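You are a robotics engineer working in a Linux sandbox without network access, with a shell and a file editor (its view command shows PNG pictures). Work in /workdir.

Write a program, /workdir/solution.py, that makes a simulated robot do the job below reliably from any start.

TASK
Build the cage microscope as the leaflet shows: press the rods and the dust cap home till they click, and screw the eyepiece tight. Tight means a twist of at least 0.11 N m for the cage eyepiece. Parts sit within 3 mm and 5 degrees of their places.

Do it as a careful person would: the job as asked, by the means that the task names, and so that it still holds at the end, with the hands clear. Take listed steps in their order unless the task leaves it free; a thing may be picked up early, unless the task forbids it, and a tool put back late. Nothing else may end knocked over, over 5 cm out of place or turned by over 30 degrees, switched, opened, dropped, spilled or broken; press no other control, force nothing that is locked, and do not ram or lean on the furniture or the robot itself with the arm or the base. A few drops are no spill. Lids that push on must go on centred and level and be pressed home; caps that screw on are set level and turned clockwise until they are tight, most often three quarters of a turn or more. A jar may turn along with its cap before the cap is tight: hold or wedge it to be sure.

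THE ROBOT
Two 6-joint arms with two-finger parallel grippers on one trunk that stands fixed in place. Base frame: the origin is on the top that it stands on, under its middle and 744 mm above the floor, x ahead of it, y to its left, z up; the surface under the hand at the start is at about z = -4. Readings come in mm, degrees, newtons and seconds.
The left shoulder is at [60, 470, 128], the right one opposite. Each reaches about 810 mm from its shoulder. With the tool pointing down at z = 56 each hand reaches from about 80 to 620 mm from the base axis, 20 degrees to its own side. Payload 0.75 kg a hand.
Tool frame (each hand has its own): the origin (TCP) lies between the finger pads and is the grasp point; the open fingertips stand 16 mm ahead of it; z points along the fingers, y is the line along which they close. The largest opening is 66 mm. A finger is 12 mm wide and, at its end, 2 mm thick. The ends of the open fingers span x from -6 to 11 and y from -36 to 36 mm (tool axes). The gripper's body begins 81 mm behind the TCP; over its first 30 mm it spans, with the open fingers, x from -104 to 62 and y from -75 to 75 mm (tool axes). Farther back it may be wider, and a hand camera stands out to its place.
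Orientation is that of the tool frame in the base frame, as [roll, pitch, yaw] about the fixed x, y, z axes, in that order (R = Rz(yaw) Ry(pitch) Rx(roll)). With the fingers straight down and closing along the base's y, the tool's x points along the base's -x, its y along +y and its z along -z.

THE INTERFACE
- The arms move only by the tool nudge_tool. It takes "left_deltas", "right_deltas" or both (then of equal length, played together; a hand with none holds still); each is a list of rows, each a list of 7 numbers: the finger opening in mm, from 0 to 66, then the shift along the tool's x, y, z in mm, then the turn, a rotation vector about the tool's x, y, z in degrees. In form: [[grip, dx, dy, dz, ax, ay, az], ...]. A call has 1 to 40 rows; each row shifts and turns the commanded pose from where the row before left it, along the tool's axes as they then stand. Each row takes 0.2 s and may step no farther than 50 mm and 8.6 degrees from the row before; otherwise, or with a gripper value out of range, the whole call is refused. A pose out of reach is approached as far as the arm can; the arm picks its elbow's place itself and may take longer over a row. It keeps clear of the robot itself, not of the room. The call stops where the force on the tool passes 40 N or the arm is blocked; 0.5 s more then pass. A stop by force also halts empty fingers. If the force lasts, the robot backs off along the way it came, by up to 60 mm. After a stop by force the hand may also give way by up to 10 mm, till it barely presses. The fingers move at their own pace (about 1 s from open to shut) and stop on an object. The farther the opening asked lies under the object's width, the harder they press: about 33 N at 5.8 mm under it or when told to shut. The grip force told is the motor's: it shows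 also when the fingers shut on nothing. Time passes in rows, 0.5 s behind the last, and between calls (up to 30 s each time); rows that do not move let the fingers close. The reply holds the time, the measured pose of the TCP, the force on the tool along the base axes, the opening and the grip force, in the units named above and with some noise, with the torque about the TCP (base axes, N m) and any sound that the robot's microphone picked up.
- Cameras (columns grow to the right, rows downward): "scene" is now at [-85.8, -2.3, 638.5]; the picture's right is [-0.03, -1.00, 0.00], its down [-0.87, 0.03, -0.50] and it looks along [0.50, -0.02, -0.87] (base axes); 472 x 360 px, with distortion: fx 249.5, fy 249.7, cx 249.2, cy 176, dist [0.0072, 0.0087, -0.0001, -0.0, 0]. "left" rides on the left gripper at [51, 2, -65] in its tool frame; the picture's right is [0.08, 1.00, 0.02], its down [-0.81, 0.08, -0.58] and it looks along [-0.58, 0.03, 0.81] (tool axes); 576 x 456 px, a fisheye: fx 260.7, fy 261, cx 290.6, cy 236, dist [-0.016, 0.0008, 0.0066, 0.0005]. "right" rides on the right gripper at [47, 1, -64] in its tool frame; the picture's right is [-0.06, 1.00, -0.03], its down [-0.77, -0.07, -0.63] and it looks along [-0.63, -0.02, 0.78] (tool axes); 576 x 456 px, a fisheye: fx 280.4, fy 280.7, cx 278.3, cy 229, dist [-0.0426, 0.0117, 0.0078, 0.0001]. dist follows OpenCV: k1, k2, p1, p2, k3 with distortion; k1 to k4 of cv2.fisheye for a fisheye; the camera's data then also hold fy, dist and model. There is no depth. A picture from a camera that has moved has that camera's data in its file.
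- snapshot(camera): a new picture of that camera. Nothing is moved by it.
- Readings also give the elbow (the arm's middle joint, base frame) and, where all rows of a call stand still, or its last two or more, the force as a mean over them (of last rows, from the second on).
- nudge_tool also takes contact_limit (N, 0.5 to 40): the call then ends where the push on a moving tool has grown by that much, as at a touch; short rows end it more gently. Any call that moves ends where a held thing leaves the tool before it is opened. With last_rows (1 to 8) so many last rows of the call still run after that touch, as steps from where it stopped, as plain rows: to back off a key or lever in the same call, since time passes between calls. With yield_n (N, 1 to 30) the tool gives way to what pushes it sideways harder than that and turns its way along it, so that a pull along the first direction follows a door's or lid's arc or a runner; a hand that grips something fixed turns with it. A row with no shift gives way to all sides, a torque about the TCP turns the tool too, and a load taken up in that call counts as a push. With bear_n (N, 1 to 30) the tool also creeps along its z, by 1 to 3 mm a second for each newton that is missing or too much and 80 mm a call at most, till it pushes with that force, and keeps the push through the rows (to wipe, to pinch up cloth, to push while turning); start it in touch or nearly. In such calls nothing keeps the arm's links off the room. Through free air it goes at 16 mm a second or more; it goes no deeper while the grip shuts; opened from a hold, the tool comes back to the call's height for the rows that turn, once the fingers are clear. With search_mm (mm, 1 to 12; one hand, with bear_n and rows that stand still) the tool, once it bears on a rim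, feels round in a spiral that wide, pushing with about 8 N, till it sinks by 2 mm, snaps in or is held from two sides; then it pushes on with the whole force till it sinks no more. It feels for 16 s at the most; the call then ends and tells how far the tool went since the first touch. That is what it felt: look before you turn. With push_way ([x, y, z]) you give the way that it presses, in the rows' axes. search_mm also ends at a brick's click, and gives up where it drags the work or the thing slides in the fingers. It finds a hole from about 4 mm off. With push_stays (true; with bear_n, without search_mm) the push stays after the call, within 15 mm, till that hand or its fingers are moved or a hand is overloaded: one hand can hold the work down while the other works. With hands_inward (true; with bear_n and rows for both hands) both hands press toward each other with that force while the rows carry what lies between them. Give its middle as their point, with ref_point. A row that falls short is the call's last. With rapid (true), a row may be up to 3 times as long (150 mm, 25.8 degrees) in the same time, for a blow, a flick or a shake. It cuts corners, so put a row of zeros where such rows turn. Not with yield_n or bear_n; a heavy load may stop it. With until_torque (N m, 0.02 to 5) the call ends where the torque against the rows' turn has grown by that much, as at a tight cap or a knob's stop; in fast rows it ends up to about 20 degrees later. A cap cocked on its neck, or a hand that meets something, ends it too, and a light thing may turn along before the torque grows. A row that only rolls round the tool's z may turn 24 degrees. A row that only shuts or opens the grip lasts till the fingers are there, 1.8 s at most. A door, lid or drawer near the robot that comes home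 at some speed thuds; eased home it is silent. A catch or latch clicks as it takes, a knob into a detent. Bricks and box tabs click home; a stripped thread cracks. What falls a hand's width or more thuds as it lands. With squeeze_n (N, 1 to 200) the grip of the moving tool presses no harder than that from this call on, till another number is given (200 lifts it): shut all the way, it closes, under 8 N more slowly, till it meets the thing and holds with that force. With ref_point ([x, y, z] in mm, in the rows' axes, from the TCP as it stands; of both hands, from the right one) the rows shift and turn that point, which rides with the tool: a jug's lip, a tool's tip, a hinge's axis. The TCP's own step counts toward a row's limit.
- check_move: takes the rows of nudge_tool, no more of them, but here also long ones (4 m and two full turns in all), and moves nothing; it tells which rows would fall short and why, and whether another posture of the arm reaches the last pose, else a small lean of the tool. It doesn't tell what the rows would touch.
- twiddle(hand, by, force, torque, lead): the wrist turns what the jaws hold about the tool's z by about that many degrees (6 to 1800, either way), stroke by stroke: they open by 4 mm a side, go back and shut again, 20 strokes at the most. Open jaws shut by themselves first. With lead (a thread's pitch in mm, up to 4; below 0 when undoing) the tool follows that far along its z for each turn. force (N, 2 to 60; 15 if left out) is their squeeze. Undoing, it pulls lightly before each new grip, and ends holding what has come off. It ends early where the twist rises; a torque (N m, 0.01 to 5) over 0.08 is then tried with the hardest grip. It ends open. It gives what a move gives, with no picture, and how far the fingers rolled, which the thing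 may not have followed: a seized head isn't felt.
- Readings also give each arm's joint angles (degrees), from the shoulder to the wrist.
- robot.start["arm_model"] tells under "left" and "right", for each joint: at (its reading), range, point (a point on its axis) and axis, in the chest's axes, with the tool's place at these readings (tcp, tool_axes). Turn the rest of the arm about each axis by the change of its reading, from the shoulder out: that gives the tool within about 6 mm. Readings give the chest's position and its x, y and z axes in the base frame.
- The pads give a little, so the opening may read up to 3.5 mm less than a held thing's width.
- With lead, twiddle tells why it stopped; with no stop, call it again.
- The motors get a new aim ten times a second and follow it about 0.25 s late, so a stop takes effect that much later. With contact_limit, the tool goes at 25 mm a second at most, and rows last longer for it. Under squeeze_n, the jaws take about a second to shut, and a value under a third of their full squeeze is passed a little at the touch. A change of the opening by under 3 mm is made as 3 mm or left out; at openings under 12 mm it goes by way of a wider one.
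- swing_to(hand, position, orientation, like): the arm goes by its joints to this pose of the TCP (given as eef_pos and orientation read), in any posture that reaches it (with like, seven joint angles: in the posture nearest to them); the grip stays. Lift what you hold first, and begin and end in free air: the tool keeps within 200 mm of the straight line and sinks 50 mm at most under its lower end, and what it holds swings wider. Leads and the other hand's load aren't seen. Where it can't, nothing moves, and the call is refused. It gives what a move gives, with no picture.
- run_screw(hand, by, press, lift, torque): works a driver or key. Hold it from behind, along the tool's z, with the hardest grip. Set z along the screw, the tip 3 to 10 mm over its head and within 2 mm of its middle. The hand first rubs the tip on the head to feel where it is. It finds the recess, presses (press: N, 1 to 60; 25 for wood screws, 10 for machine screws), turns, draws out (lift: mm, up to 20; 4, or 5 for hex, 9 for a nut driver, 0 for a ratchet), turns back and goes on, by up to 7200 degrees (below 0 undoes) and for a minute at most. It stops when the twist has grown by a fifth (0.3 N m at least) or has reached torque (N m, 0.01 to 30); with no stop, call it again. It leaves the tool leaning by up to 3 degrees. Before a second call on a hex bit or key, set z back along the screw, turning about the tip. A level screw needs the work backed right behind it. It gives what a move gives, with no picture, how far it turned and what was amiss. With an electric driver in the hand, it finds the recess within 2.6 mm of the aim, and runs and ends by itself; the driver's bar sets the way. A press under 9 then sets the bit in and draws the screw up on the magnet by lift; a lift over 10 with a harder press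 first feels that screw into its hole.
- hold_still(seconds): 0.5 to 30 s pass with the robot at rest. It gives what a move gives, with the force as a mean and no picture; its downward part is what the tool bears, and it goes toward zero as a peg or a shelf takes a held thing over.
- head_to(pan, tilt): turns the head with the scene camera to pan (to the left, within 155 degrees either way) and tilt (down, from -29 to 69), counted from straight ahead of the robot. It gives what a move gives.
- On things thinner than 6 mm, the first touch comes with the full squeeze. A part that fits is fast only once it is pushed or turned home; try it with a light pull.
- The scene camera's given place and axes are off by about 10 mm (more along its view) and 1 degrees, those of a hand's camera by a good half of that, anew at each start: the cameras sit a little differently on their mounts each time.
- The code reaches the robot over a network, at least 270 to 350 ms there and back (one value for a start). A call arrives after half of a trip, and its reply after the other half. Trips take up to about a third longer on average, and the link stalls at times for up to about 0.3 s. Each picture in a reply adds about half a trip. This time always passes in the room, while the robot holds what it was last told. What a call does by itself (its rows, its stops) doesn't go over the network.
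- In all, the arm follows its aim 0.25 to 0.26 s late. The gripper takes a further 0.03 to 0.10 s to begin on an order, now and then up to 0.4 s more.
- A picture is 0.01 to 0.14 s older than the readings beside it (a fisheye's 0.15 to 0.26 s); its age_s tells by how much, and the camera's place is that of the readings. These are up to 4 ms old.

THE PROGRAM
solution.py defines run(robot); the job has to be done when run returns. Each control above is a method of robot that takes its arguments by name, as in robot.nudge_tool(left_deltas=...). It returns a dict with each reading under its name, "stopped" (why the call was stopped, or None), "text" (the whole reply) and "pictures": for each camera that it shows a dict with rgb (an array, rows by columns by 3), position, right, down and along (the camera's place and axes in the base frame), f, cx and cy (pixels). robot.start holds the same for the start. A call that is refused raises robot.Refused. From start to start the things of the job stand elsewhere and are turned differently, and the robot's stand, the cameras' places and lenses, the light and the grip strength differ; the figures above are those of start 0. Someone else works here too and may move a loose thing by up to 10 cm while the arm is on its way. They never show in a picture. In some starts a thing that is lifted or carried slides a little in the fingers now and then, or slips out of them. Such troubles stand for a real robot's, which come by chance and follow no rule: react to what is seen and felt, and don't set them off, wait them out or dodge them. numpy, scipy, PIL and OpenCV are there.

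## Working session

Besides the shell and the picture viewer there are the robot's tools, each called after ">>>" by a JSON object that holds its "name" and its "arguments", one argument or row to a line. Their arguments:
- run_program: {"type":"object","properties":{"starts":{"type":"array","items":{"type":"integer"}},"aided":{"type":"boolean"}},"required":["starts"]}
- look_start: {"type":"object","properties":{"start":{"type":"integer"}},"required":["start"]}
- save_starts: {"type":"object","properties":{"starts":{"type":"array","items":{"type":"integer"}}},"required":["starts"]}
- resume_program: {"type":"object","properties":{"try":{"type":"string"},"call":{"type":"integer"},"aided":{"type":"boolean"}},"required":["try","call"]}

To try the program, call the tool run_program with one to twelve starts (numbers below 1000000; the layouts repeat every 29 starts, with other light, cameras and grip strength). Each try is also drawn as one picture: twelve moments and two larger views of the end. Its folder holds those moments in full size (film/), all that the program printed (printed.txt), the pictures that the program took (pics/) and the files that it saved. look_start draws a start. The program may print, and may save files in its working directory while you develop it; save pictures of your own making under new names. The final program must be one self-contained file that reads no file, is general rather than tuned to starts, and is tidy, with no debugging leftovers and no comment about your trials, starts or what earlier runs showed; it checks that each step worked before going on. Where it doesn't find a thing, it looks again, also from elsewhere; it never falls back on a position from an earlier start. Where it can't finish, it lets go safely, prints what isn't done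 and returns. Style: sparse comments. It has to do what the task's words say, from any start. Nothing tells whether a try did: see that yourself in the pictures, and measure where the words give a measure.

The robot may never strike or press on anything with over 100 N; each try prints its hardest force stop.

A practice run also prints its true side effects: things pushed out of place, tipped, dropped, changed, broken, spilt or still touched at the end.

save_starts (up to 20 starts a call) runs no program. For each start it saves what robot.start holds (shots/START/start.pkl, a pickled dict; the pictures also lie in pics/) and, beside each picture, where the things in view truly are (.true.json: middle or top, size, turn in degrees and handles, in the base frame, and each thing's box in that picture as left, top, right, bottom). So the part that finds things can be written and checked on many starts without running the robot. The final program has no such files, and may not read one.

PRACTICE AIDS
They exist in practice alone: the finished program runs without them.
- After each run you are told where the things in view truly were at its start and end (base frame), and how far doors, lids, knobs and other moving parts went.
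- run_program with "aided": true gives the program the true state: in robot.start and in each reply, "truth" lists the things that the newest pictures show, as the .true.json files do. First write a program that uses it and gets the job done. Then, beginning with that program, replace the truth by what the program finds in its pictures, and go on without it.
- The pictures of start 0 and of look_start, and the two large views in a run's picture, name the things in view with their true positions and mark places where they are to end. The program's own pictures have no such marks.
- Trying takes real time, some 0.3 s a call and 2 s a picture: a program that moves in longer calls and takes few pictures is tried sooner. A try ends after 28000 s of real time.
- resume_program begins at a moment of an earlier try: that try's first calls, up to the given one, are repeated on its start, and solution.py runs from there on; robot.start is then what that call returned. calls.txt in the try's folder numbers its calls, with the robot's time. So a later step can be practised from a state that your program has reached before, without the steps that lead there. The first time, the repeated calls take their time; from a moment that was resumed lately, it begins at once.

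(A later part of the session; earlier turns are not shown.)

```bash
cd /workdir && cat runs/019*/dev.txt | cut -c1-200
```

```text
[47] ==== mark 0 real 0
[47] take lamp right cost 2.92 lean 30 [ 26.  24. 102. -33.  46.  83.] [ 72.  34.  79. -29.  70.  99.] to [296. -14.  14.]
[51] fit lamp  0.92 [-0.05  0.69  0.48] [ 0.  0. -0.]
[56] hover [0.3  0.28 0.23] [0.02 0.31 0.12] 5
[58] opening 24.2 width 25.81
[64] fit base  0.88 [-0.73  0.69  0.02] [ 0.12  0.04 -0.04]
[64] fit lamp held 0.88 [ 0.15 -0.24  0.73] [-0.35  0.05  0.  ]
[79] hover [-0.27  0.11  1.63] [-0.19  0.3   0.3 ] 15
[80]   sink lamp [-0.76  0.4  18.57] ([292.0, -13.0, 30.0], -177.0, 1) [0.4 0.5 2. ]
[81]   move lamp [-0.25 -0.16 10.78] ([292.0, -13.0, 22.0], -177.0, 0) [1.2 3.6 4.7]
[85] fit lamp  0.53 [-0.07 -0.23 -0.45] [0.1  0.46 0.  ]
[85] done [-0.23  0.02 13.57] ([292.0, -13.0, 22.0], -177.0, 0) ([292.0, -13.0, 9.0], 78.0, 0)
[85] ==== mark 1 real 45
[85] take rod left cost 0.18 lean 0 [-56.  16.  87.   4.  77. -13.] [ -66.   32.   61.    4.   87. -127.] to [280.  11.   9.]
[92] fit rod  0.46 [-0.06  0.19  0.14] [ 0.2  0.2 -0. ]
[97] hover [-0.19 -0.41 -0.07] [ 0.29  0.26 -0.04] 5
[99] opening 4.9 width 6.2
[105] fit base  0.92 [ 0.62 -0.26 -0.49] [-0.22 -0.29 -0.1 ]
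[105] fit rod held 0.76 [-0.12  0.01  0.13] [-0.21  0.07 -0.  ]
[110] hover [-0.18  0.23  0.02] [0.01 0.04 0.01] 5
[111]   sink rod [20.02 20.52 20.95] ([276.0, 11.0, 85.0], -169.0, 1) [ 4.5 -9.1  1.5]
[112]   glide rod [19.91 20.21 18.51] ([276.0, 11.0, 82.0], -169.0, 1) [ 3.4 -8.5  0.9]
[113]   move rod [18.94 18.5  10.55] ([276.0, 11.0, 74.0], -169.0, 1) [ 2.2 -5.7 10.8]
[114]    ! nudge_tool {'heard': 'snap'}
[114]   bear rod [20.54 18.46  9.76] ([276.0, 12.0, 73.0], -169.0, 0) [ 1.  -3.3 12.3]
[118] fit rod  0.74 [-0.56 -0.44  0.71] [-0.41  0.48 -0.  ]
[118] done [19.47 20.45  9.69] ([276.0, 12.0, 73.0], -169.0, 0) ([292.0, -13.0, 9.0], 78.0, 0)
[118] ==== mark 2 real 85
[118] take rod left cost 0.39 lean 0 [-57.   8.  98.   4.  73. -14.] [ -68.   40.   46.    4.   93. -130.] to [272. -30.   9.]
[121] fit rod  0.74 [0.22 0.28 0.  ] [ 0.32  0.26 -0.  ]
[126] hover [-0.18  0.04 -0.17] [-0.13 -0.02  0.02] 5
[128] opening 4.9 width 6.2
[134] fit base  0.92 [-0.27 -0.15 -0.25] [ 0.3   0.04 -0.05]
[134] fit rod held 0.79 [ 0.72  1.06 -0.23] [ 0.09 -0.3   0.  ]
[139] hover [0.09 0.32 0.08] [ 0.05 -0.   -0.02] 5
[140]   sink rod [-19.35  20.1   20.08] ([267.0, -29.0, 83.0], 163.0, 1) [  4.5 -11.6   2.7]
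[141]   move rod [-19.73  19.53  11.15] ([267.0, -29.0, 74.0], 163.0, 1) [ 4.2 -9.   3.6]
[142]   bear rod [-19.98  19.7   11.18] ([267.0, -29.0, 74.0], 163.0, 1) [-0.1  0.   2. ]
[143]   bear rod [-18.56  21.    11.46] ([267.0, -28.0, 74.0], 163.0, 1) [-2.3  7.5  0.6]
[144]   bear rod [-19.53  19.99  10.97] ([267.0, -29.0, 74.0], 163.0, 1) [0.8 0.  7.4]
[145]   bear rod [-19.13  21.38  11.1 ] ([267.0, -29.0, 74.0], 164.0, 1) [-2.3  4.8  5.6]
[146]    ! nudge_tool {'heard': 'snap'}
[146]   bear rod [-19.35  19.44  10.16] ([268.0, -29.0, 73.0], 164.0, 0) [-1.4  3.6  8.7]
[150] fit rod  0.72 [-0.34 -0.46 -0.24] [-0.64  0.49 -0.  ]
[150] done [-20.5   20.23   8.77] ([268.0, -29.0, 73.0], 164.0, 0) ([292.0, -13.0, 9.0], 78.0, 0)
[150] ==== mark 3 real 126
[150] take rod left cost 0.63 lean 12 [-55.   5. 103.  -5.  81. 140.] [-64.  38.  51.  -1.  80.  25.] to [312. -39.   9.]
[153] fit rod  0.74 [-0.11  0.47 -0.15] [ 0.25 -0.22 -0.  ]
[158] hover [ 0.53 -0.11 -0.05] [ 0.13 -0.15  0.22] 5
[160] opening 4.9 width 6.2
[166] fit base  0.88 [ 0.16 -0.28  0.39] [-0.02  0.14  0.2 ]
[166] fit rod held 0.8 [0.06 0.16 0.15] [0.37 0.08 0.01]
[176] hover [-0.14  0.46 -1.19] [0.36 0.06 0.23] 10
[177]   sink rod [-19.36 -19.78  19.55] ([308.0, -37.0, 83.0], 174.0, 0) [  5.7 -11.    0.4]
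[178]   move rod [-20.39 -19.99  11.17] ([308.0, -37.0, 74.0], 173.0, 1) [ 4.9 -8.7  4.1]
[179]   bear rod [-19.7  -19.54  11.07] ([308.0, -36.0, 74.0], 173.0, 1) [ 0.7 -2.8  3.8]
[180]    ! nudge_tool {'heard': 'snap'}
[180]   bear rod [-21.04 -20.5   10.21] ([308.0, -37.0, 73.0], 173.0, 1) [ 1.1 -3.3 -1.4]
[184] fit rod  0.69 [ 0.12 -0.1  -0.96] [-0.07  0.16  0.  ]
[184] done [-20.07 -20.14   8.07] ([308.0, -37.0, 73.0], 173.0, 0) ([292.0, -13.0, 9.0], 78.0, 0)
[184] ==== mark 4 real 165
[184] take rod left cost 0.52 lean 0 [-62.  -8. 118.   3.  70.  -4.] [ -62.   39.   49.    4.   92. -139.] to [320.   2.   9.]
[188] fit rod  0.74 [0.15 0.2  0.07] [ 0.34  0.21 -0.  ]
[193] hover [ 0.32 -0.95 -0.27] [ 0.09  0.03 -0.02] 5
[195] opening 4.9 width 6.2
[201] fit base  0.89 [ 0.2   0.34 -0.09] [ 0.26  0.1  -0.12]
[201] fit rod held 0.83 [-0.12  1.73  0.24] [ 0.51  0.03 -0.01]
[206] hover [ 0.29 -0.27  1.26] [ 0.19 -0.07  0.25] 5
[207]   sink rod [ 19.37 -20.45  18.17] ([317.0, 1.0, 81.0], -27.0, 1) [ 4.4 -9.1  2.1]
[208]   move rod [ 18.97 -20.08  11.41] ([317.0, 2.0, 74.0], -27.0, 1) [ 4.6 -9.2  4.4]
[209]   bear rod [ 18.96 -19.59  11.62] ([317.0, 2.0, 74.0], -27.0, 1) [ 1.3 -1.8  4.6]
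[210]   bear rod [ 18.76 -19.9   11.52] ([317.0, 2.0, 74.0], -27.0, 1) [-0.6  0.7  5.5]
[211]   bear rod [ 19.32 -19.4   11.52] ([317.0, 2.0, 74.0], -27.0, 1) [ 2.6 -4.1  8.4]
[212]   bear rod [ 19.69 -18.7   11.43] ([316.0, 3.0, 74.0], -27.0, 1) [-0.9  0.3  9.4]
[213]    ! nudge_tool {'heard': 'snap'}
[213]   bear rod [ 21.12 -19.74  10.43] ([317.0, 3.0, 73.0], -27.0, 0) [-1.6  2.7 11.9]
[217] fit rod  0.51 [-0.09  0.39 -0.68] [ 0.03 -0.26 -0.  ]
[217] done [ 20.35 -19.84   8.34] ([317.0, 3.0, 73.0], -27.0, 0) ([292.0, -13.0, 9.0], 78.0, 0)
[217] ==== mark 5 real 205
[217] take plate right cost 6.17 lean 30 [  52.    8.  130.   33.   65. -140.] [  50.   45.   56.   31.   95. -118.] to [296. -14.  45.]
[225] fit plate  0.92 [0.62 0.89 0.86] [ 0.    0.   -0.04]
[230] hover [0.01 0.72 0.2 ] [-0.09 -0.06 -0.17] 5
[232] opening 55.1 width 55.76
[238] fit base  0.76 [-0.18 -0.13 -0.06] [-0.15  0.35  0.51]
[238] fit plate held 0.92 [ 0.11  0.   -0.24] [ 0.05  0.14 -0.23]
[248] hover [ 0.1   0.43 -0.43] [-0.27  0.17 -0.08] 10
[249]   sink plate [  0.48   0.73 130.54] ([292.0, -13.0, 137.0], 79.0, 1) [3.6 3.1 1.8]
[250]   move plate [-0.39  0.   41.57] ([292.0, -13.0, 45.0], 78.0, 0) [0.8 1.  1.3]
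[254] fit plate  0.78 [ 0.31  0.01 -3.26] [-0.11 -1.01 -0.7 ]
[254] done [ 0.05 -0.32 40.85] ([293.0, -13.0, 44.0], 78.0, 0) ([292.0, -13.0, 9.0], 78.0, 0)
[254] ==== mark 6 real 250
[254] take target cell right cost 8.79 lean 48 [ 87.  14. 131. -94.  34. 131.] [  44.   30.   90.   60.   66. -107.] to [297. -15.  51.]
[259] fit target cell  0.85 [-1.2   1.11  0.6 ] [ 0.  0. -0.]
[264] hover [ 0.97 -0.53  0.39] [-0.25  0.12 -0.15] 5
[266] opening 24.2 width 25.81
[272] fit base  0.62 [ 0.8  -1.13  2.17] [ 0.32 -0.06 -0.68]
[272] fit target cell held 0.8 [ 0.01 -0.06 -0.33] [-0.26  0.13  0.  ]
[273]   move target cell [  0.46   0.07 144.02] ([293.0, -15.0, 156.0], 104.0, 0) [5.4 6.6 0.5]
[274]   move target cell [-0.81  1.34 73.2 ] ([292.0, -15.0, 83.0], 104.0, 0) [1.  1.2 3.3]
[275] fit base  0.79 [-0.62  1.08 -2.16] [ 0.17 -0.04  0.09]
[275] fit target cell held 0.8 [ 0.03 -0.03  0.  ] [ 0.02 -0.05 -0.  ]
[290] hover [0.03 0.33 0.78] [-0.04  0.08  0.14] 15
[291]   sink target cell [ 0.12  0.27 51.36] ([292.0, -14.0, 58.0], 104.0, 1) [0.3 0.4 2.9]
[292]   move target cell [-0.05 -0.75 48.03] ([293.0, -14.0, 55.0], 104.0, 0) [1.7 1.9 2.1]
[296] fit target cell  0.0 [ 0. -0. -0.] [ 0.  0. -0.]
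[296] done [ 0.05 -0.32 50.  ] ([293.0, -14.0, 53.0], 104.0, 0) ([292.0, -13.0, 9.0], 78.0, 0)
[296] ==== mark 7 real 302
[296] take short tube left cost 9.54 lean 52 [-37.  38.  90. -74.  31. 103.] [-48.  47.  61. -47.  87. 110.] to [297. -15.  57.]
[303] fit short tube  0.84 [-0.17  0.5  -0.05] [0. 0. 0.]
[308] hover [0.45 1.09 0.06] [ 0.01  0.01 -0.03] 5
[310] opening 35.9 width 37.17
[316] fit base  0.71 [-0.09 -0.17  0.52] [-0.54 -0.14 -0.42]
[316] fit short tube held 0.61 [-0.13 -0.16  0.3 ] [1.8  0.19 0.09]
[317]   move short tube [ -0.11  -0.22 143.6 ] ([292.0, -14.0, 155.0], -153.0, 1) [ 5.8 -7.2 -0.3]
[318]   move short tube [ 1.23  0.31 84.32] ([292.0, -12.0, 94.0], -154.0, 1) [-0.2 -0.9  1.9]
[319] fit base  0.79 [-0.65 -0.59 -0.34] [-0.39  0.48  0.31]
[319] fit short tube held 0.62 [ 0.01  0.06 -0.01] [ 0.1  -0.11 -0.01]
[324] hover [ 0.2   0.39 -1.76] [0.63 0.31 0.06] 5
[325]   sink short tube [ 0.15 -0.68 64.8 ] ([293.0, -13.0, 73.0], -153.0, 2) [ 0.9 -0.3  2. ]
[326]   glide short tube [ 0.26 -0.29 62.36] ([293.0, -13.0, 71.0], -153.0, 2) [0.  0.3 1.5]
[327]   move short tube [ 0.74 -0.21 53.11] ([292.0, -13.0, 61.0], -153.0, 2) [-2.5  2.4  0.8]
[331] fit short tube  0.78 [-0.19  0.49 -2.9 ] [ 0.12 -0.45 -0.  ]
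[331] done [ 0.49 -0.07 53.19] ([292.0, -13.0, 61.0], -153.0, 0) ([292.0, -13.0, 9.0], 78.0, 0)
[331] ==== mark 8 real 342
[331] take plate right cost 7.32 lean 0 [ 42.  -9. 145.   4.  46.   2.] [ 61.  35.  64.   4.  85. -16.] to [296. -15.  78.]
[338] fit plate  0.85 [ 0.08 -0.01  1.11] [ 0.    0.   -0.14]
[343] hover [ 0.27  0.7  -0.19] [-0.08 -0.09 -0.26] 5
[345] opening 0.0 width 55.76
[351] fit base  0.86 [-0.37  0.37 -0.29] [ 0.26 -0.54  0.65]
[351] fit plate held 0.03 [ 0.04  0.47 -0.55] [0.97 2.11 0.23]
[356] hover [ 0.13 -0.48 -0.37] [-0.09  0.04 -0.19] 5
[357]   sink plate [ -0.13  -0.21 134.13] ([293.0, -13.0, 44.0], 78.0, 0) [6.  9.3 1.6]
[358]   glide plate [ -1.05   0.07 130.94] ([293.0, -13.0, 44.0], 78.0, 0) [ 4.5  7.8 -0.1]
[359]   move plate [ 0.91 -3.42 95.54] ([293.0, -13.0, 44.0], 78.0, 0) [-0.5 -5.5 21.3]
[363] fit plate  0.29 [-0.35 -1.56  1.82] [ 1.9  -0.54  0.52]
[363] done [-1.54  0.05 77.77] ([293.0, -13.0, 44.0], 79.0, 0) ([292.0, -13.0, 9.0], 78.0, 0)
[363] ==== mark 9 real 375
[363] take objective right cost 9.34 lean 42 [ 41.  43.  73.  52.  56. -89.] [ 70.  14. 105. -42.  37.  71.] to [295. -15.  84.]
[368] fit objective  0.83 [ 0.33  0.47 -0.42] [0. 0. 0.]
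[373] hover [ 0.07 -0.05  0.89] [-0.31  0.21  0.18] 5
[375] opening 24.2 width 25.81
[381] fit base  0.47 [ 1.24  0.62 -0.61] [ 0.08 -0.24  0.49]
[381] fit objective held 0.7 [-1.38 -0.75 -0.49] [-2.06  4.26  0.01]
[382]   move objective [ -1.66   0.12 144.7 ] ([291.0, -15.0, 153.0], 154.0, 4) [2.9 7.2 0.4]
[383]   move objective [ -2.07   0.38 105.93] ([291.0, -15.0, 113.0], 154.0, 4) [0.8 0.2 3.5]
[384] fit base  0.74 [0.25 0.58 0.62] [ 0.31 -0.21 -0.34]
[384] fit objective held 0.67 [ 0.13  0.07 -0.1 ] [-0.03  0.26  0.  ]
[389] hover [-0.27  0.01  0.46] [-0.13  0.17  0.19] 5
[390]   sink objective [-0.95  0.77 83.28] ([291.0, -14.0, 90.0], 154.0, 4) [ 0.5 -0.1  0.7]
[391]   move objective [-1.28  0.15 80.03] ([292.0, -14.0, 87.0], 154.0, 4) [0.8 2.1 2.3]
[395] fit objective  -0.26 [ 0.15 -0.34 -1.42] [-0.18  0.52  0.  ]
[395] done [-1.86 -0.14 80.63] ([293.0, -13.0, 72.0], 152.0, 0) ([292.0, -13.0, 9.0], 78.0, 0)
[395] ==== mark 10 real 414
[395] take long tube right cost 4.54 lean 0 [ 45.  16. 107.   4.  59.   1.] [  61.   32.   63.    4.   87. -151.] to [296. -14.  90.]
[400] fit long tube  0.89 [0.11 0.25 0.52] [0. 0. 0.]
[405] hover [-0.41  0.41  0.78] [0.06 0.16 0.14] 5
[407] opening 35.5 width 37.17
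[414] fit base  0.83 [-0.77 -1.06  0.05] [-0.41  0.54 -0.18]
[414] fit long tube held 0.89 [-0.09 -0.06  0.66] [-0.03  0.05  0.  ]
[415]   move long tube [ -1.9    0.11 144.75] ([292.0, -15.0, 162.0], 52.0, 0) [-0.3 -0.1  1.2]
[416]   move long tube [ -1.51  -0.42 118.05] ([292.0, -15.0, 134.0], 52.0, 0) [4.2 7.  2.3]
[417] fit base  0.87 [-0.05  0.22  0.22] [-0.06 -0.01  0.07]
[417] fit long tube held 0.88 [0.   0.   0.02] [-0.    0.01  0.  ]
[447] hover [-0.92  0.66  0.81] [0.15 0.16 0.2 ] 30
[448]   sink long tube [ -0.76   1.36 101.68] ([291.0, -14.0, 117.0], 53.0, 1) [3.1 6.1 6.5]
[449]   move long tube [ -1.68   0.07 116.83] ([292.0, -15.0, 133.0], 52.0, 0) [-5.2 -8.2 -3.1]
[450] fit base  0.85 [ 0.05 -0.26  0.14] [-0.17 -0.07  0.06]
[450] fit long tube held 0.84 [ 0.06 -0.    0.03] [-0.03 -0.08  0.  ]
[455] hover [0.19 0.26 1.42] [0.12 0.04 0.23] 5
[456]   sink long tube [ -0.02   0.35 101.73] ([291.0, -13.0, 117.0], 52.0, 1) [3.8 7.4 5.8]
[457]   move long tube [ -1.59   1.   116.24] ([291.0, -14.0, 132.0], 52.0, 0) [-5.  -8.7 -3.6]
[458] fit base  0.84 [-0.13  0.33  0.05] [ 0.09  0.1  -0.13]
[458] fit long tube held 0.83 [-0.04  0.01 -0.03] [ 0.01  0.06 -0.  ]
[488] hover [-0.35  1.02  1.81] [ 0.17 -0.17  0.18] 30
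[489]   sink long tube [ -0.63   0.7  101.11] ([291.0, -13.0, 117.0], 52.0, 1) [ 2.4  4.9 10.2]
[490]   move long tube [ -1.8    0.61 117.03] ([291.0, -14.0, 133.0], 52.0, 0) [-4.9 -9.  -2.3]
[491] fit base  0.84 [ 0.04  0.06 -0.02] [ 0.02 -0.08  0.01]
[491] fit long tube held 0.83 [-0.    0.    0.01] [-0.01  0.01  0.  ]
[516] hover [-0.33 -0.11  0.7 ] [0.08 0.   0.16] 25
[517]   sink long tube [ -0.06  -0.25 101.52] ([292.0, -13.0, 117.0], 52.0, 1) [1.6 4.9 5.8]
[518]   move long tube [ -2.65  -0.03 116.15] ([291.0, -15.0, 132.0], 51.0, 0) [-1.5  0.  -3.9]
[519] fit base  0.86 [ 0.06 -0.32 -0.17] [-0.03  0.02 -0.04]
[519] fit long tube held 0.83 [-0.    0.02 -0.  ] [0.07 0.02 0.  ]
[524] hover [-0.35  0.33  0.16] [-0.   -0.02  0.02] 5
[525]   sink long tube [ -1.26   1.53 101.64] ([290.0, -14.0, 117.0], 51.0, 1) [5.  7.7 5.5]
[526]   move long tube [ -1.74   1.49 116.64] ([290.0, -15.0, 133.0], 51.0, 0) [-5.9 -8.8 -4. ]
[527] fit base  0.85 [ 0.11  0.31 -0.  ] [0.09 0.25 0.07]
[527] fit long tube held 0.83 [-0.01 -0.   -0.02] [-0.03 -0.04 -0.  ]
[557] hover [-1.68  2.32  0.04] [0.57 0.18 0.31] 30
[558]   sink long tube [  0.25   1.19 101.51] ([291.0, -13.0, 117.0], 51.0, 1) [ 2.1  5.9 11.5]
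[559]   move long tube [ -2.34   0.4  115.69] ([292.0, -15.0, 132.0], 51.0, 0) [-4.6 -9.1 -3.9]
[560] fit base  0.84 [-0.18 -0.45  0.09] [-0.1  -0.15 -0.1 ]
[560] fit long tube held 0.83 [ 0.03 -0.03  0.06] [-0.07  0.    0.  ]
[570] hover [-0.25 -0.04 -0.15] [0.01 0.03 0.02] 10
[571]   sink long tube [ -0.39   0.63 101.68] ([291.0, -13.0, 117.0], 51.0, 0) [1.9 2.8 4.6]
[572]   move long tube [ -2.15   1.15 116.95] ([290.0, -15.0, 133.0], 51.0, 0) [-1.9 -1.3 -4.4]
[573] fit base  0.85 [ 0.16  0.2  -0.26] [0.   0.01 0.02]
[573] fit long tube held 0.83 [-0.04  0.01 -0.07] [ 0.06  0.   -0.  ]
[603] hover [-0.72  1.47  1.41] [0.08 0.16 0.18] 30
[604]   sink long tube [ -0.78   1.27 101.54] ([291.0, -14.0, 117.0], 51.0, 0) [ 1.7  4.4 12. ]
[605]   move long tube [ -1.73   0.1  114.07] ([292.0, -15.0, 130.0], 51.0, 0) [-3.4 -6.9 -3.1]
[606] fit base  0.84 [-0.02 -0.06  0.03] [-0.06 -0.12  0.07]
[606] fit long tube held 0.84 [ 0.01 -0.05  0.03] [-0.09 -0.01  0.  ]
[636] hover [-1.11  0.99  1.34] [0.23 0.15 0.11] 30
[637]   sink long tube [  0.4   -0.46 101.83] ([293.0, -12.0, 117.0], 50.0, 1) [2.6 8.2 7.6]
[638]   move long tube [ -3.27   0.28 114.56] ([291.0, -16.0, 130.0], 50.0, 0) [-3.9 -7.8 -2.9]
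[639] fit base  0.87 [-0.36 -0.09 -0.13] [ 0.1   0.16 -0.2 ]
[639] fit long tube held 0.83 [-0.03  0.03 -0.03] [ 0.1  -0.01 -0.  ]
[649] hover [0.01 0.52 1.02] [-0.07 -0.   -0.19] 10
[650]   sink long tube [ -0.51   0.94 101.49] ([291.0, -13.0, 117.0], 50.0, 1) [ 2.7  3.1 11.6]
[651]   move long tube [ -3.     0.86 115.27] ([291.0, -16.0, 131.0], 50.0, 0) [-4.3 -8.  -3.2]
[652] fit base  0.85 [0.15 0.26 0.21] [ 0.04 -0.    0.04]
[652] fit long tube held 0.82 [ 0.   -0.03 -0.02] [-0.06 -0.05  0.  ]
[682] hover [-1.23  1.68  2.27] [ 0.48 -0.06  0.39] 30
[683]   sink long tube [ -0.95   1.71 101.67] ([290.0, -14.0, 117.0], 51.0, 1) [2.6 9.9 6. ]
[684]   move long tube [ -1.95   0.52 117.02] ([291.0, -15.0, 133.0], 50.0, 0) [-5.4 -7.5 -3. ]
[685] fit base  0.85 [ 0.06 -0.05  0.07] [ 0.01 -0.03  0.03]
[685] fit long tube held 0.83 [-0.02  0.02 -0.  ] [0.04 0.09 0.  ]
[690] hover [ 0.28 -0.36  1.42] [ 0.29 -0.11 -0.04] 5
[691]   sink long tube [  0.57   0.11 101.69] ([292.0, -13.0, 117.0], 50.0, 1) [4.3 7.1 4.4]
[692]   move long tube [ -2.14   0.54 115.38] ([291.0, -15.0, 131.0], 50.0, 0) [-5.1 -8.7 -3.1]
[692] Traceback (most recent call last):
  File "solution.py", line 1078, in run
    mark(job,i); part,plan=job.fetch(step); job.insert(step,part,plan); say('done',part.local[:3,3]/Part.scale,true_of(part),true_of(job.base))
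                                            ~~~~~~~~~~^^^^^^^^^^^^^^^^
  File "solution.py", line 981, in insert
    raise Trouble(f'the {part.name} does not go in')
<run_path>.Trouble: the long tube does not go in
```

```bash
cd /workdir && wc -l src/*.py exp/*.py tools/*.py && cat src/a_base.py src/b_arm.py
```

```text
    60 src/a_base.py
   162 src/b_arm.py
   167 src/c_parts.py
   198 src/d_vision.py
   101 src/e_survey.py
   124 src/f_plan.py
   168 src/g_job.py
    15 exp/cal0.py
    78 exp/dev.py
    32 exp/e1.py
    24 exp/e2.py
    34 exp/e3.py
    16 exp/e4.py
    17 exp/e5.py
    10 exp/e6.py
    17 exp/e7.py
     8 exp/e8.py
    37 exp/e9.py
    46 exp/lib0.py
    80 exp/vis0.py
    11 tools/build.py
    16 tools/f1.py
    11 tools/f10.py
    18 tools/f2.py
    21 tools/f3.py
    13 tools/f4.py
    46 tools/f5.py
    32 tools/f6.py
    21 tools/f7.py
    14 tools/f8.py
    16 tools/f9.py
    26 tools/j.py
     5 tools/j2.py
    21 tools/j3.py
     5 tools/j4.py
    14 tools/j5.py
    28 tools/lg.py
     8 tools/m.py
    56 tools/off.py
    13 tools/scale.py
     8 tools/sh.py
     4 tools/sub.py
    16 tools/survey.py
    18 tools/t1.py
    26 tools/t2.py
    13 tools/t3.py
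    40 tools/t4.py
    24 tools/t5.py
    31 tools/t6.py
    24 tools/t7.py
    13 tools/t8.py
    16 tools/t9.py
  2022 total
"""Builds the cage microscope with two arms, guided by the hand cameras."""
import copy
import functools
import itertools
from collections import namedtuple

import cv2
import numpy as np
from numpy.linalg import inv, norm
from scipy import ndimage
from scipy.spatial.transform import Rotation


class Trouble(Exception):
    """A step did not work out."""


# ---------------------------------------------------------------- geometry

def rot(x=0., y=0., z=0.):
    T = np.eye(4)
    T[:3, :3] = cv2.Rodrigues(np.radians([x, y, z]))[0]
    return T


def shift(x=0., y=0., z=0.):
    T = np.eye(4)
    T[:3, 3] = x, y, z
    return T


def displaced(T, pivot, by):
    """T turned about a point by the last three numbers and shifted by the first three."""
    return shift(*np.add(pivot, by[:3])) @ rot(*by[3:]) @ shift(*np.negative(pivot)) @ T


def turn_of(T):
    return Rotation.from_matrix(T[:3, :3]).as_rotvec(degrees=True)


def apply(T, points):
    return np.asarray(points) @ T[:3, :3].T + T[:3, 3]


def between(A, B, t):
    T = A @ rot(*turn_of(inv(A) @ B) * t)
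    T[:3, 3] = A[:3, 3] + t * (B[:3, 3] - A[:3, 3])
    return T


def heading(v):
    return np.degrees(np.arctan2(v[1], v[0]))


def wrap(angle, period=360):
    return (angle + period / 2) % period - period / 2


def grid(*axes):
    return np.stack(np.meshgrid(*axes, indexing='ij'), -1)
# ---------------------------------------------------------------- arms

UPPER, FORE, HAND, CRANK = 305.93, 300., 199.75, 11.31
LOW = np.array([-170, -100, 7, -168, 14, -168])
HIGH = np.array([170, 67, 150, 168, 121, 168])
STIFFNESS = np.array([70, 119, 126, 42, 42, 17.])  # N mm per square degree
OPEN = 66.


def links(q):
    """Frames of elbow, wrist and tool, seen from the shoulder."""
    elbow = rot(z=q[0]) @ rot(y=q[1] + CRANK) @ shift(z=UPPER)
    wrist = elbow @ rot(y=q[2] - CRANK) @ shift(z=FORE)
    return elbow, wrist, wrist @ rot(z=q[3]) @ rot(y=q[4]) @ rot(z=q[5]) @ shift(z=HAND)


def joints(T):
    w = T[:3, 3] - HAND * T[:3, 2]
    bend = np.arccos(np.clip((w @ w - UPPER ** 2 - FORE ** 2) / (2 * UPPER * FORE), -1, 1))
    lift = np.arctan2(np.hypot(*w[:2]), w[2]) - np.arctan2(FORE * np.sin(bend), UPPER + FORE * np.cos(bend))
    M = (rot(z=heading(w)) @ rot(y=np.degrees(lift + bend))).T @ T
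    wrist = np.arctan2(M[1, 2], M[0, 2]), np.arccos(np.clip(M[2, 2], -1, 1)), np.arctan2(M[2, 1], -M[2, 0])
    return np.degrees([0, lift, bend, *wrist]) + [heading(w), -CRANK, CRANK, 0, 0, 0]


def sag_and_friction(q):
    """Degrees by which the command has to lead each joint: against gravity, and to move it."""
    upper, fore = np.sin(np.radians([q[1] + CRANK, q[1] + q[2]]))
    R = rot(y=q[1] + q[2]) @ rot(z=q[3])
    hand = np.cross((R @ rot(y=q[4]))[:3, 2], [0, 0, -1])
    elbow = fore + .2 * hand[1]
    shoulder = 1.3 * upper + elbow
    sag = -np.array([0, .64 * shoulder, .58 * elbow, .4 * hand @ R[:3, 2], .35 * hand @ R[:3, 1], 0])
    return sag, np.array([.31, .1 + .34 * max(shoulder, .6), .47, .12, .11, .23])


class Arm:
    """One arm. Poses are in the table's frame, corrected by the calibration in `errors`."""

    # shoulder place and tilt, joint offsets, camera place and turn
    SPREAD = np.array([4, 4, 6, .4, .4, 1.5, .6, .6, 2.5, 2, 2, 4, 4, 5, .5, .5, .5])

    def __init__(self, robot, side):
        self.robot, self.side = robot, side
        self.sign = 1 if side == 'left' else -1
        self.shoulder = np.array([60., 470 * self.sign, 128])
        self.errors = np.zeros(len(self.SPREAD))
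        self.read(robot.start)
        self.aim, self.grip, self.other, self.heard = self.q.copy(), OPEN, None, ''
        data = robot.start['pictures'][side]
        camera = shift(*data['position'])
        camera[:3, :3] = Rotation.from_matrix(np.c_[data['right'], data['down'], data['along']]).as_matrix()
        self.bracket = inv(shift(*self.shoulder) @ links(self.q)[2]) @ camera

    def read(self, reply):
        T = shift(*(reply[self.side + '_eef_pos'] - self.shoulder))
        T[:3, :3] = Rotation.from_euler('xyz', reply[self.side + '_orientation'], degrees=True).as_matrix()
        self.q, self.reply = joints(T), reply
        self.opening = reply[self.side + '_opening']
        self.force = np.array(reply.get(self.side + '_mean force', reply[self.side + '_contact_force']))

    def mount(self):
        return shift(*(self.shoulder + self.errors[:3] + [0, 0, 4])) @ rot(*self.errors[3:5])

    def pose(self, q=None):
        return self.mount() @ links((self.q if q is None else q) + self.errors[5:11])[2]

    def eye(self):
        return shift(*self.errors[11:14]) @ self.bracket @ rot(*self.errors[14:])

    def solve(self, T):
        return joints(inv(self.mount()) @ T) - self.errors[5:11]

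    def reaches(self, T, margin=0):
        q = self.solve(T)
        return bool((q > LOW + margin).all() and (q < HIGH - margin).all())

    def jacobian(self, q, point):
        """Millimetres that a point of the tool moves for a degree of each joint."""
        here = apply(self.pose(q), point)
        return np.array([apply(self.pose(q + .01 * e), point) - here for e in np.eye(6)]).T / .01

    def send(self, aims, wait=1, **options):
        rows, last = [], self.aim
        for aim in aims:
            step = inv(links(last)[2]) @ links(aim)[2]
            n = int(max(norm(step[:3, 3]) / 45, norm(turn_of(step)) / 8, abs(aim - last).max() / 12)) + 1
            way = [links(q)[2] for q in np.linspace(last, aim, n + 1)]
            steps = [inv(A) @ B for A, B in zip(way, way[1:])]
            rows += [[float(v) for v in (self.grip, *D[:3, 3], *turn_of(D))] for D in steps]
            last = aim
        rows += [[float(self.grip), 0, 0, 0, 0, 0, 0]] * wait
        self.aim = last.copy()
        for i in range(0, len(rows), 40):
            self.read(self.robot.nudge_tool(**{self.side + '_deltas': rows[i:i + 40]}, **options))
            self.heard += self.reply.get('heard', '')
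            if self.reply['stopped']:
                for arm in (self, self.other):
                    arm.read(self.reply)
                    arm.aim = arm.q.copy()
                raise Trouble(self.reply['stopped'])

    def swing(self, q):
        """Goes to a posture by an absolute command, which also tells where the command stands."""
        aim = q + sag_and_friction(q)[0]
        T = shift(*self.shoulder) @ links(aim)[2]
        angles = Rotation.from_matrix(T[:3, :3]).as_euler('xyz', degrees=True)
        like = np.insert(aim * [-self.sign, 1, 1, -self.sign, 1, -self.sign], 2, 0)
        self.read(self.robot.swing_to(hand=self.side, position=T[:3, 3].tolist(), orientation=angles.tolist(),
                                      like=like.tolist()))
        self.aim = aim

    def follow(self, way, wait=1, **options):
        aims, last = [], self.q
        for q in way:
            sag, friction = sag_and_friction(q)
            aims.append(q + sag + friction * np.clip((q - last) / .08, -1, 1))
            last = np.clip(last, q - .08, q + .08)
        self.send(aims, wait, **options)

    def line(self, T, step=12., start=None):
        A = self.pose() if start is None else start
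        n = int(max(norm(T[:3, 3] - A[:3, 3]) / step, norm(turn_of(inv(A) @ T)) / 5)) + 1
        return [np.clip(self.solve(between(A, T, (i + 1) / n)), LOW - 3, HIGH + 2) for i in range(n)]

    def move(self, T, step=12., wait=1):
        self.follow(self.line(T, step), wait)

    def set_grip(self, opening, **options):
        self.grip = float(np.clip(opening, 0, OPEN))
        self.send([], 2, **options)

    def snapshot(self):
        return Picture(self, self.robot.snapshot(camera=self.side)['pictures'][self.side])

    def glide(self, by):
        """Shifts the command without turning it, which the motors follow more evenly."""
        side = np.radians(np.cross([0, 0, 1], links(self.q)[1][:3, 3]))
        turn, lead = by @ side / (side @ side), self.aim[0] - self.q[0]
        wanted = turn + .3 * np.sign(turn) if abs(turn) * norm(side) > .3 else np.clip(lead, -.15, .15)
        by, T = by + side * (wanted - lead - turn), links(self.aim)[2]
        self.send([joints(shift(*by * t) @ T) for t in np.linspace(0, 1, int(norm(by) / 1.5) + 2)[1:]])

    def sink(self, point, goal, gain):
        self.glide((goal - apply(self.pose(), point)) * [gain, gain, 1])

    def hover(self, T, point, within, tries=6):
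        """Lowers a point of the tool to its place, anew till the sticking joints leave it close enough."""
        goal = apply(T, point)
        for attempt in range(tries):
            self.move(shift(z=16) @ T)
            self.swing(self.q)
            self.move(shift(z=7) @ T, 3)
            self.sink(point, goal + [0, 0, 3], .8)
            self.sink(point, goal, .5)
            if norm((goal - apply(self.pose(), point))[:2]) < within + .1 * attempt:
                break

    def bear(self, force):
        """Adds to the downward push without pushing sideways."""
        lead = self.jacobian(self.q, PAD).T @ [0, 0, -force] / STIFFNESS
        self.send(np.linspace(self.aim, self.aim + lead, 4)[1:])
```

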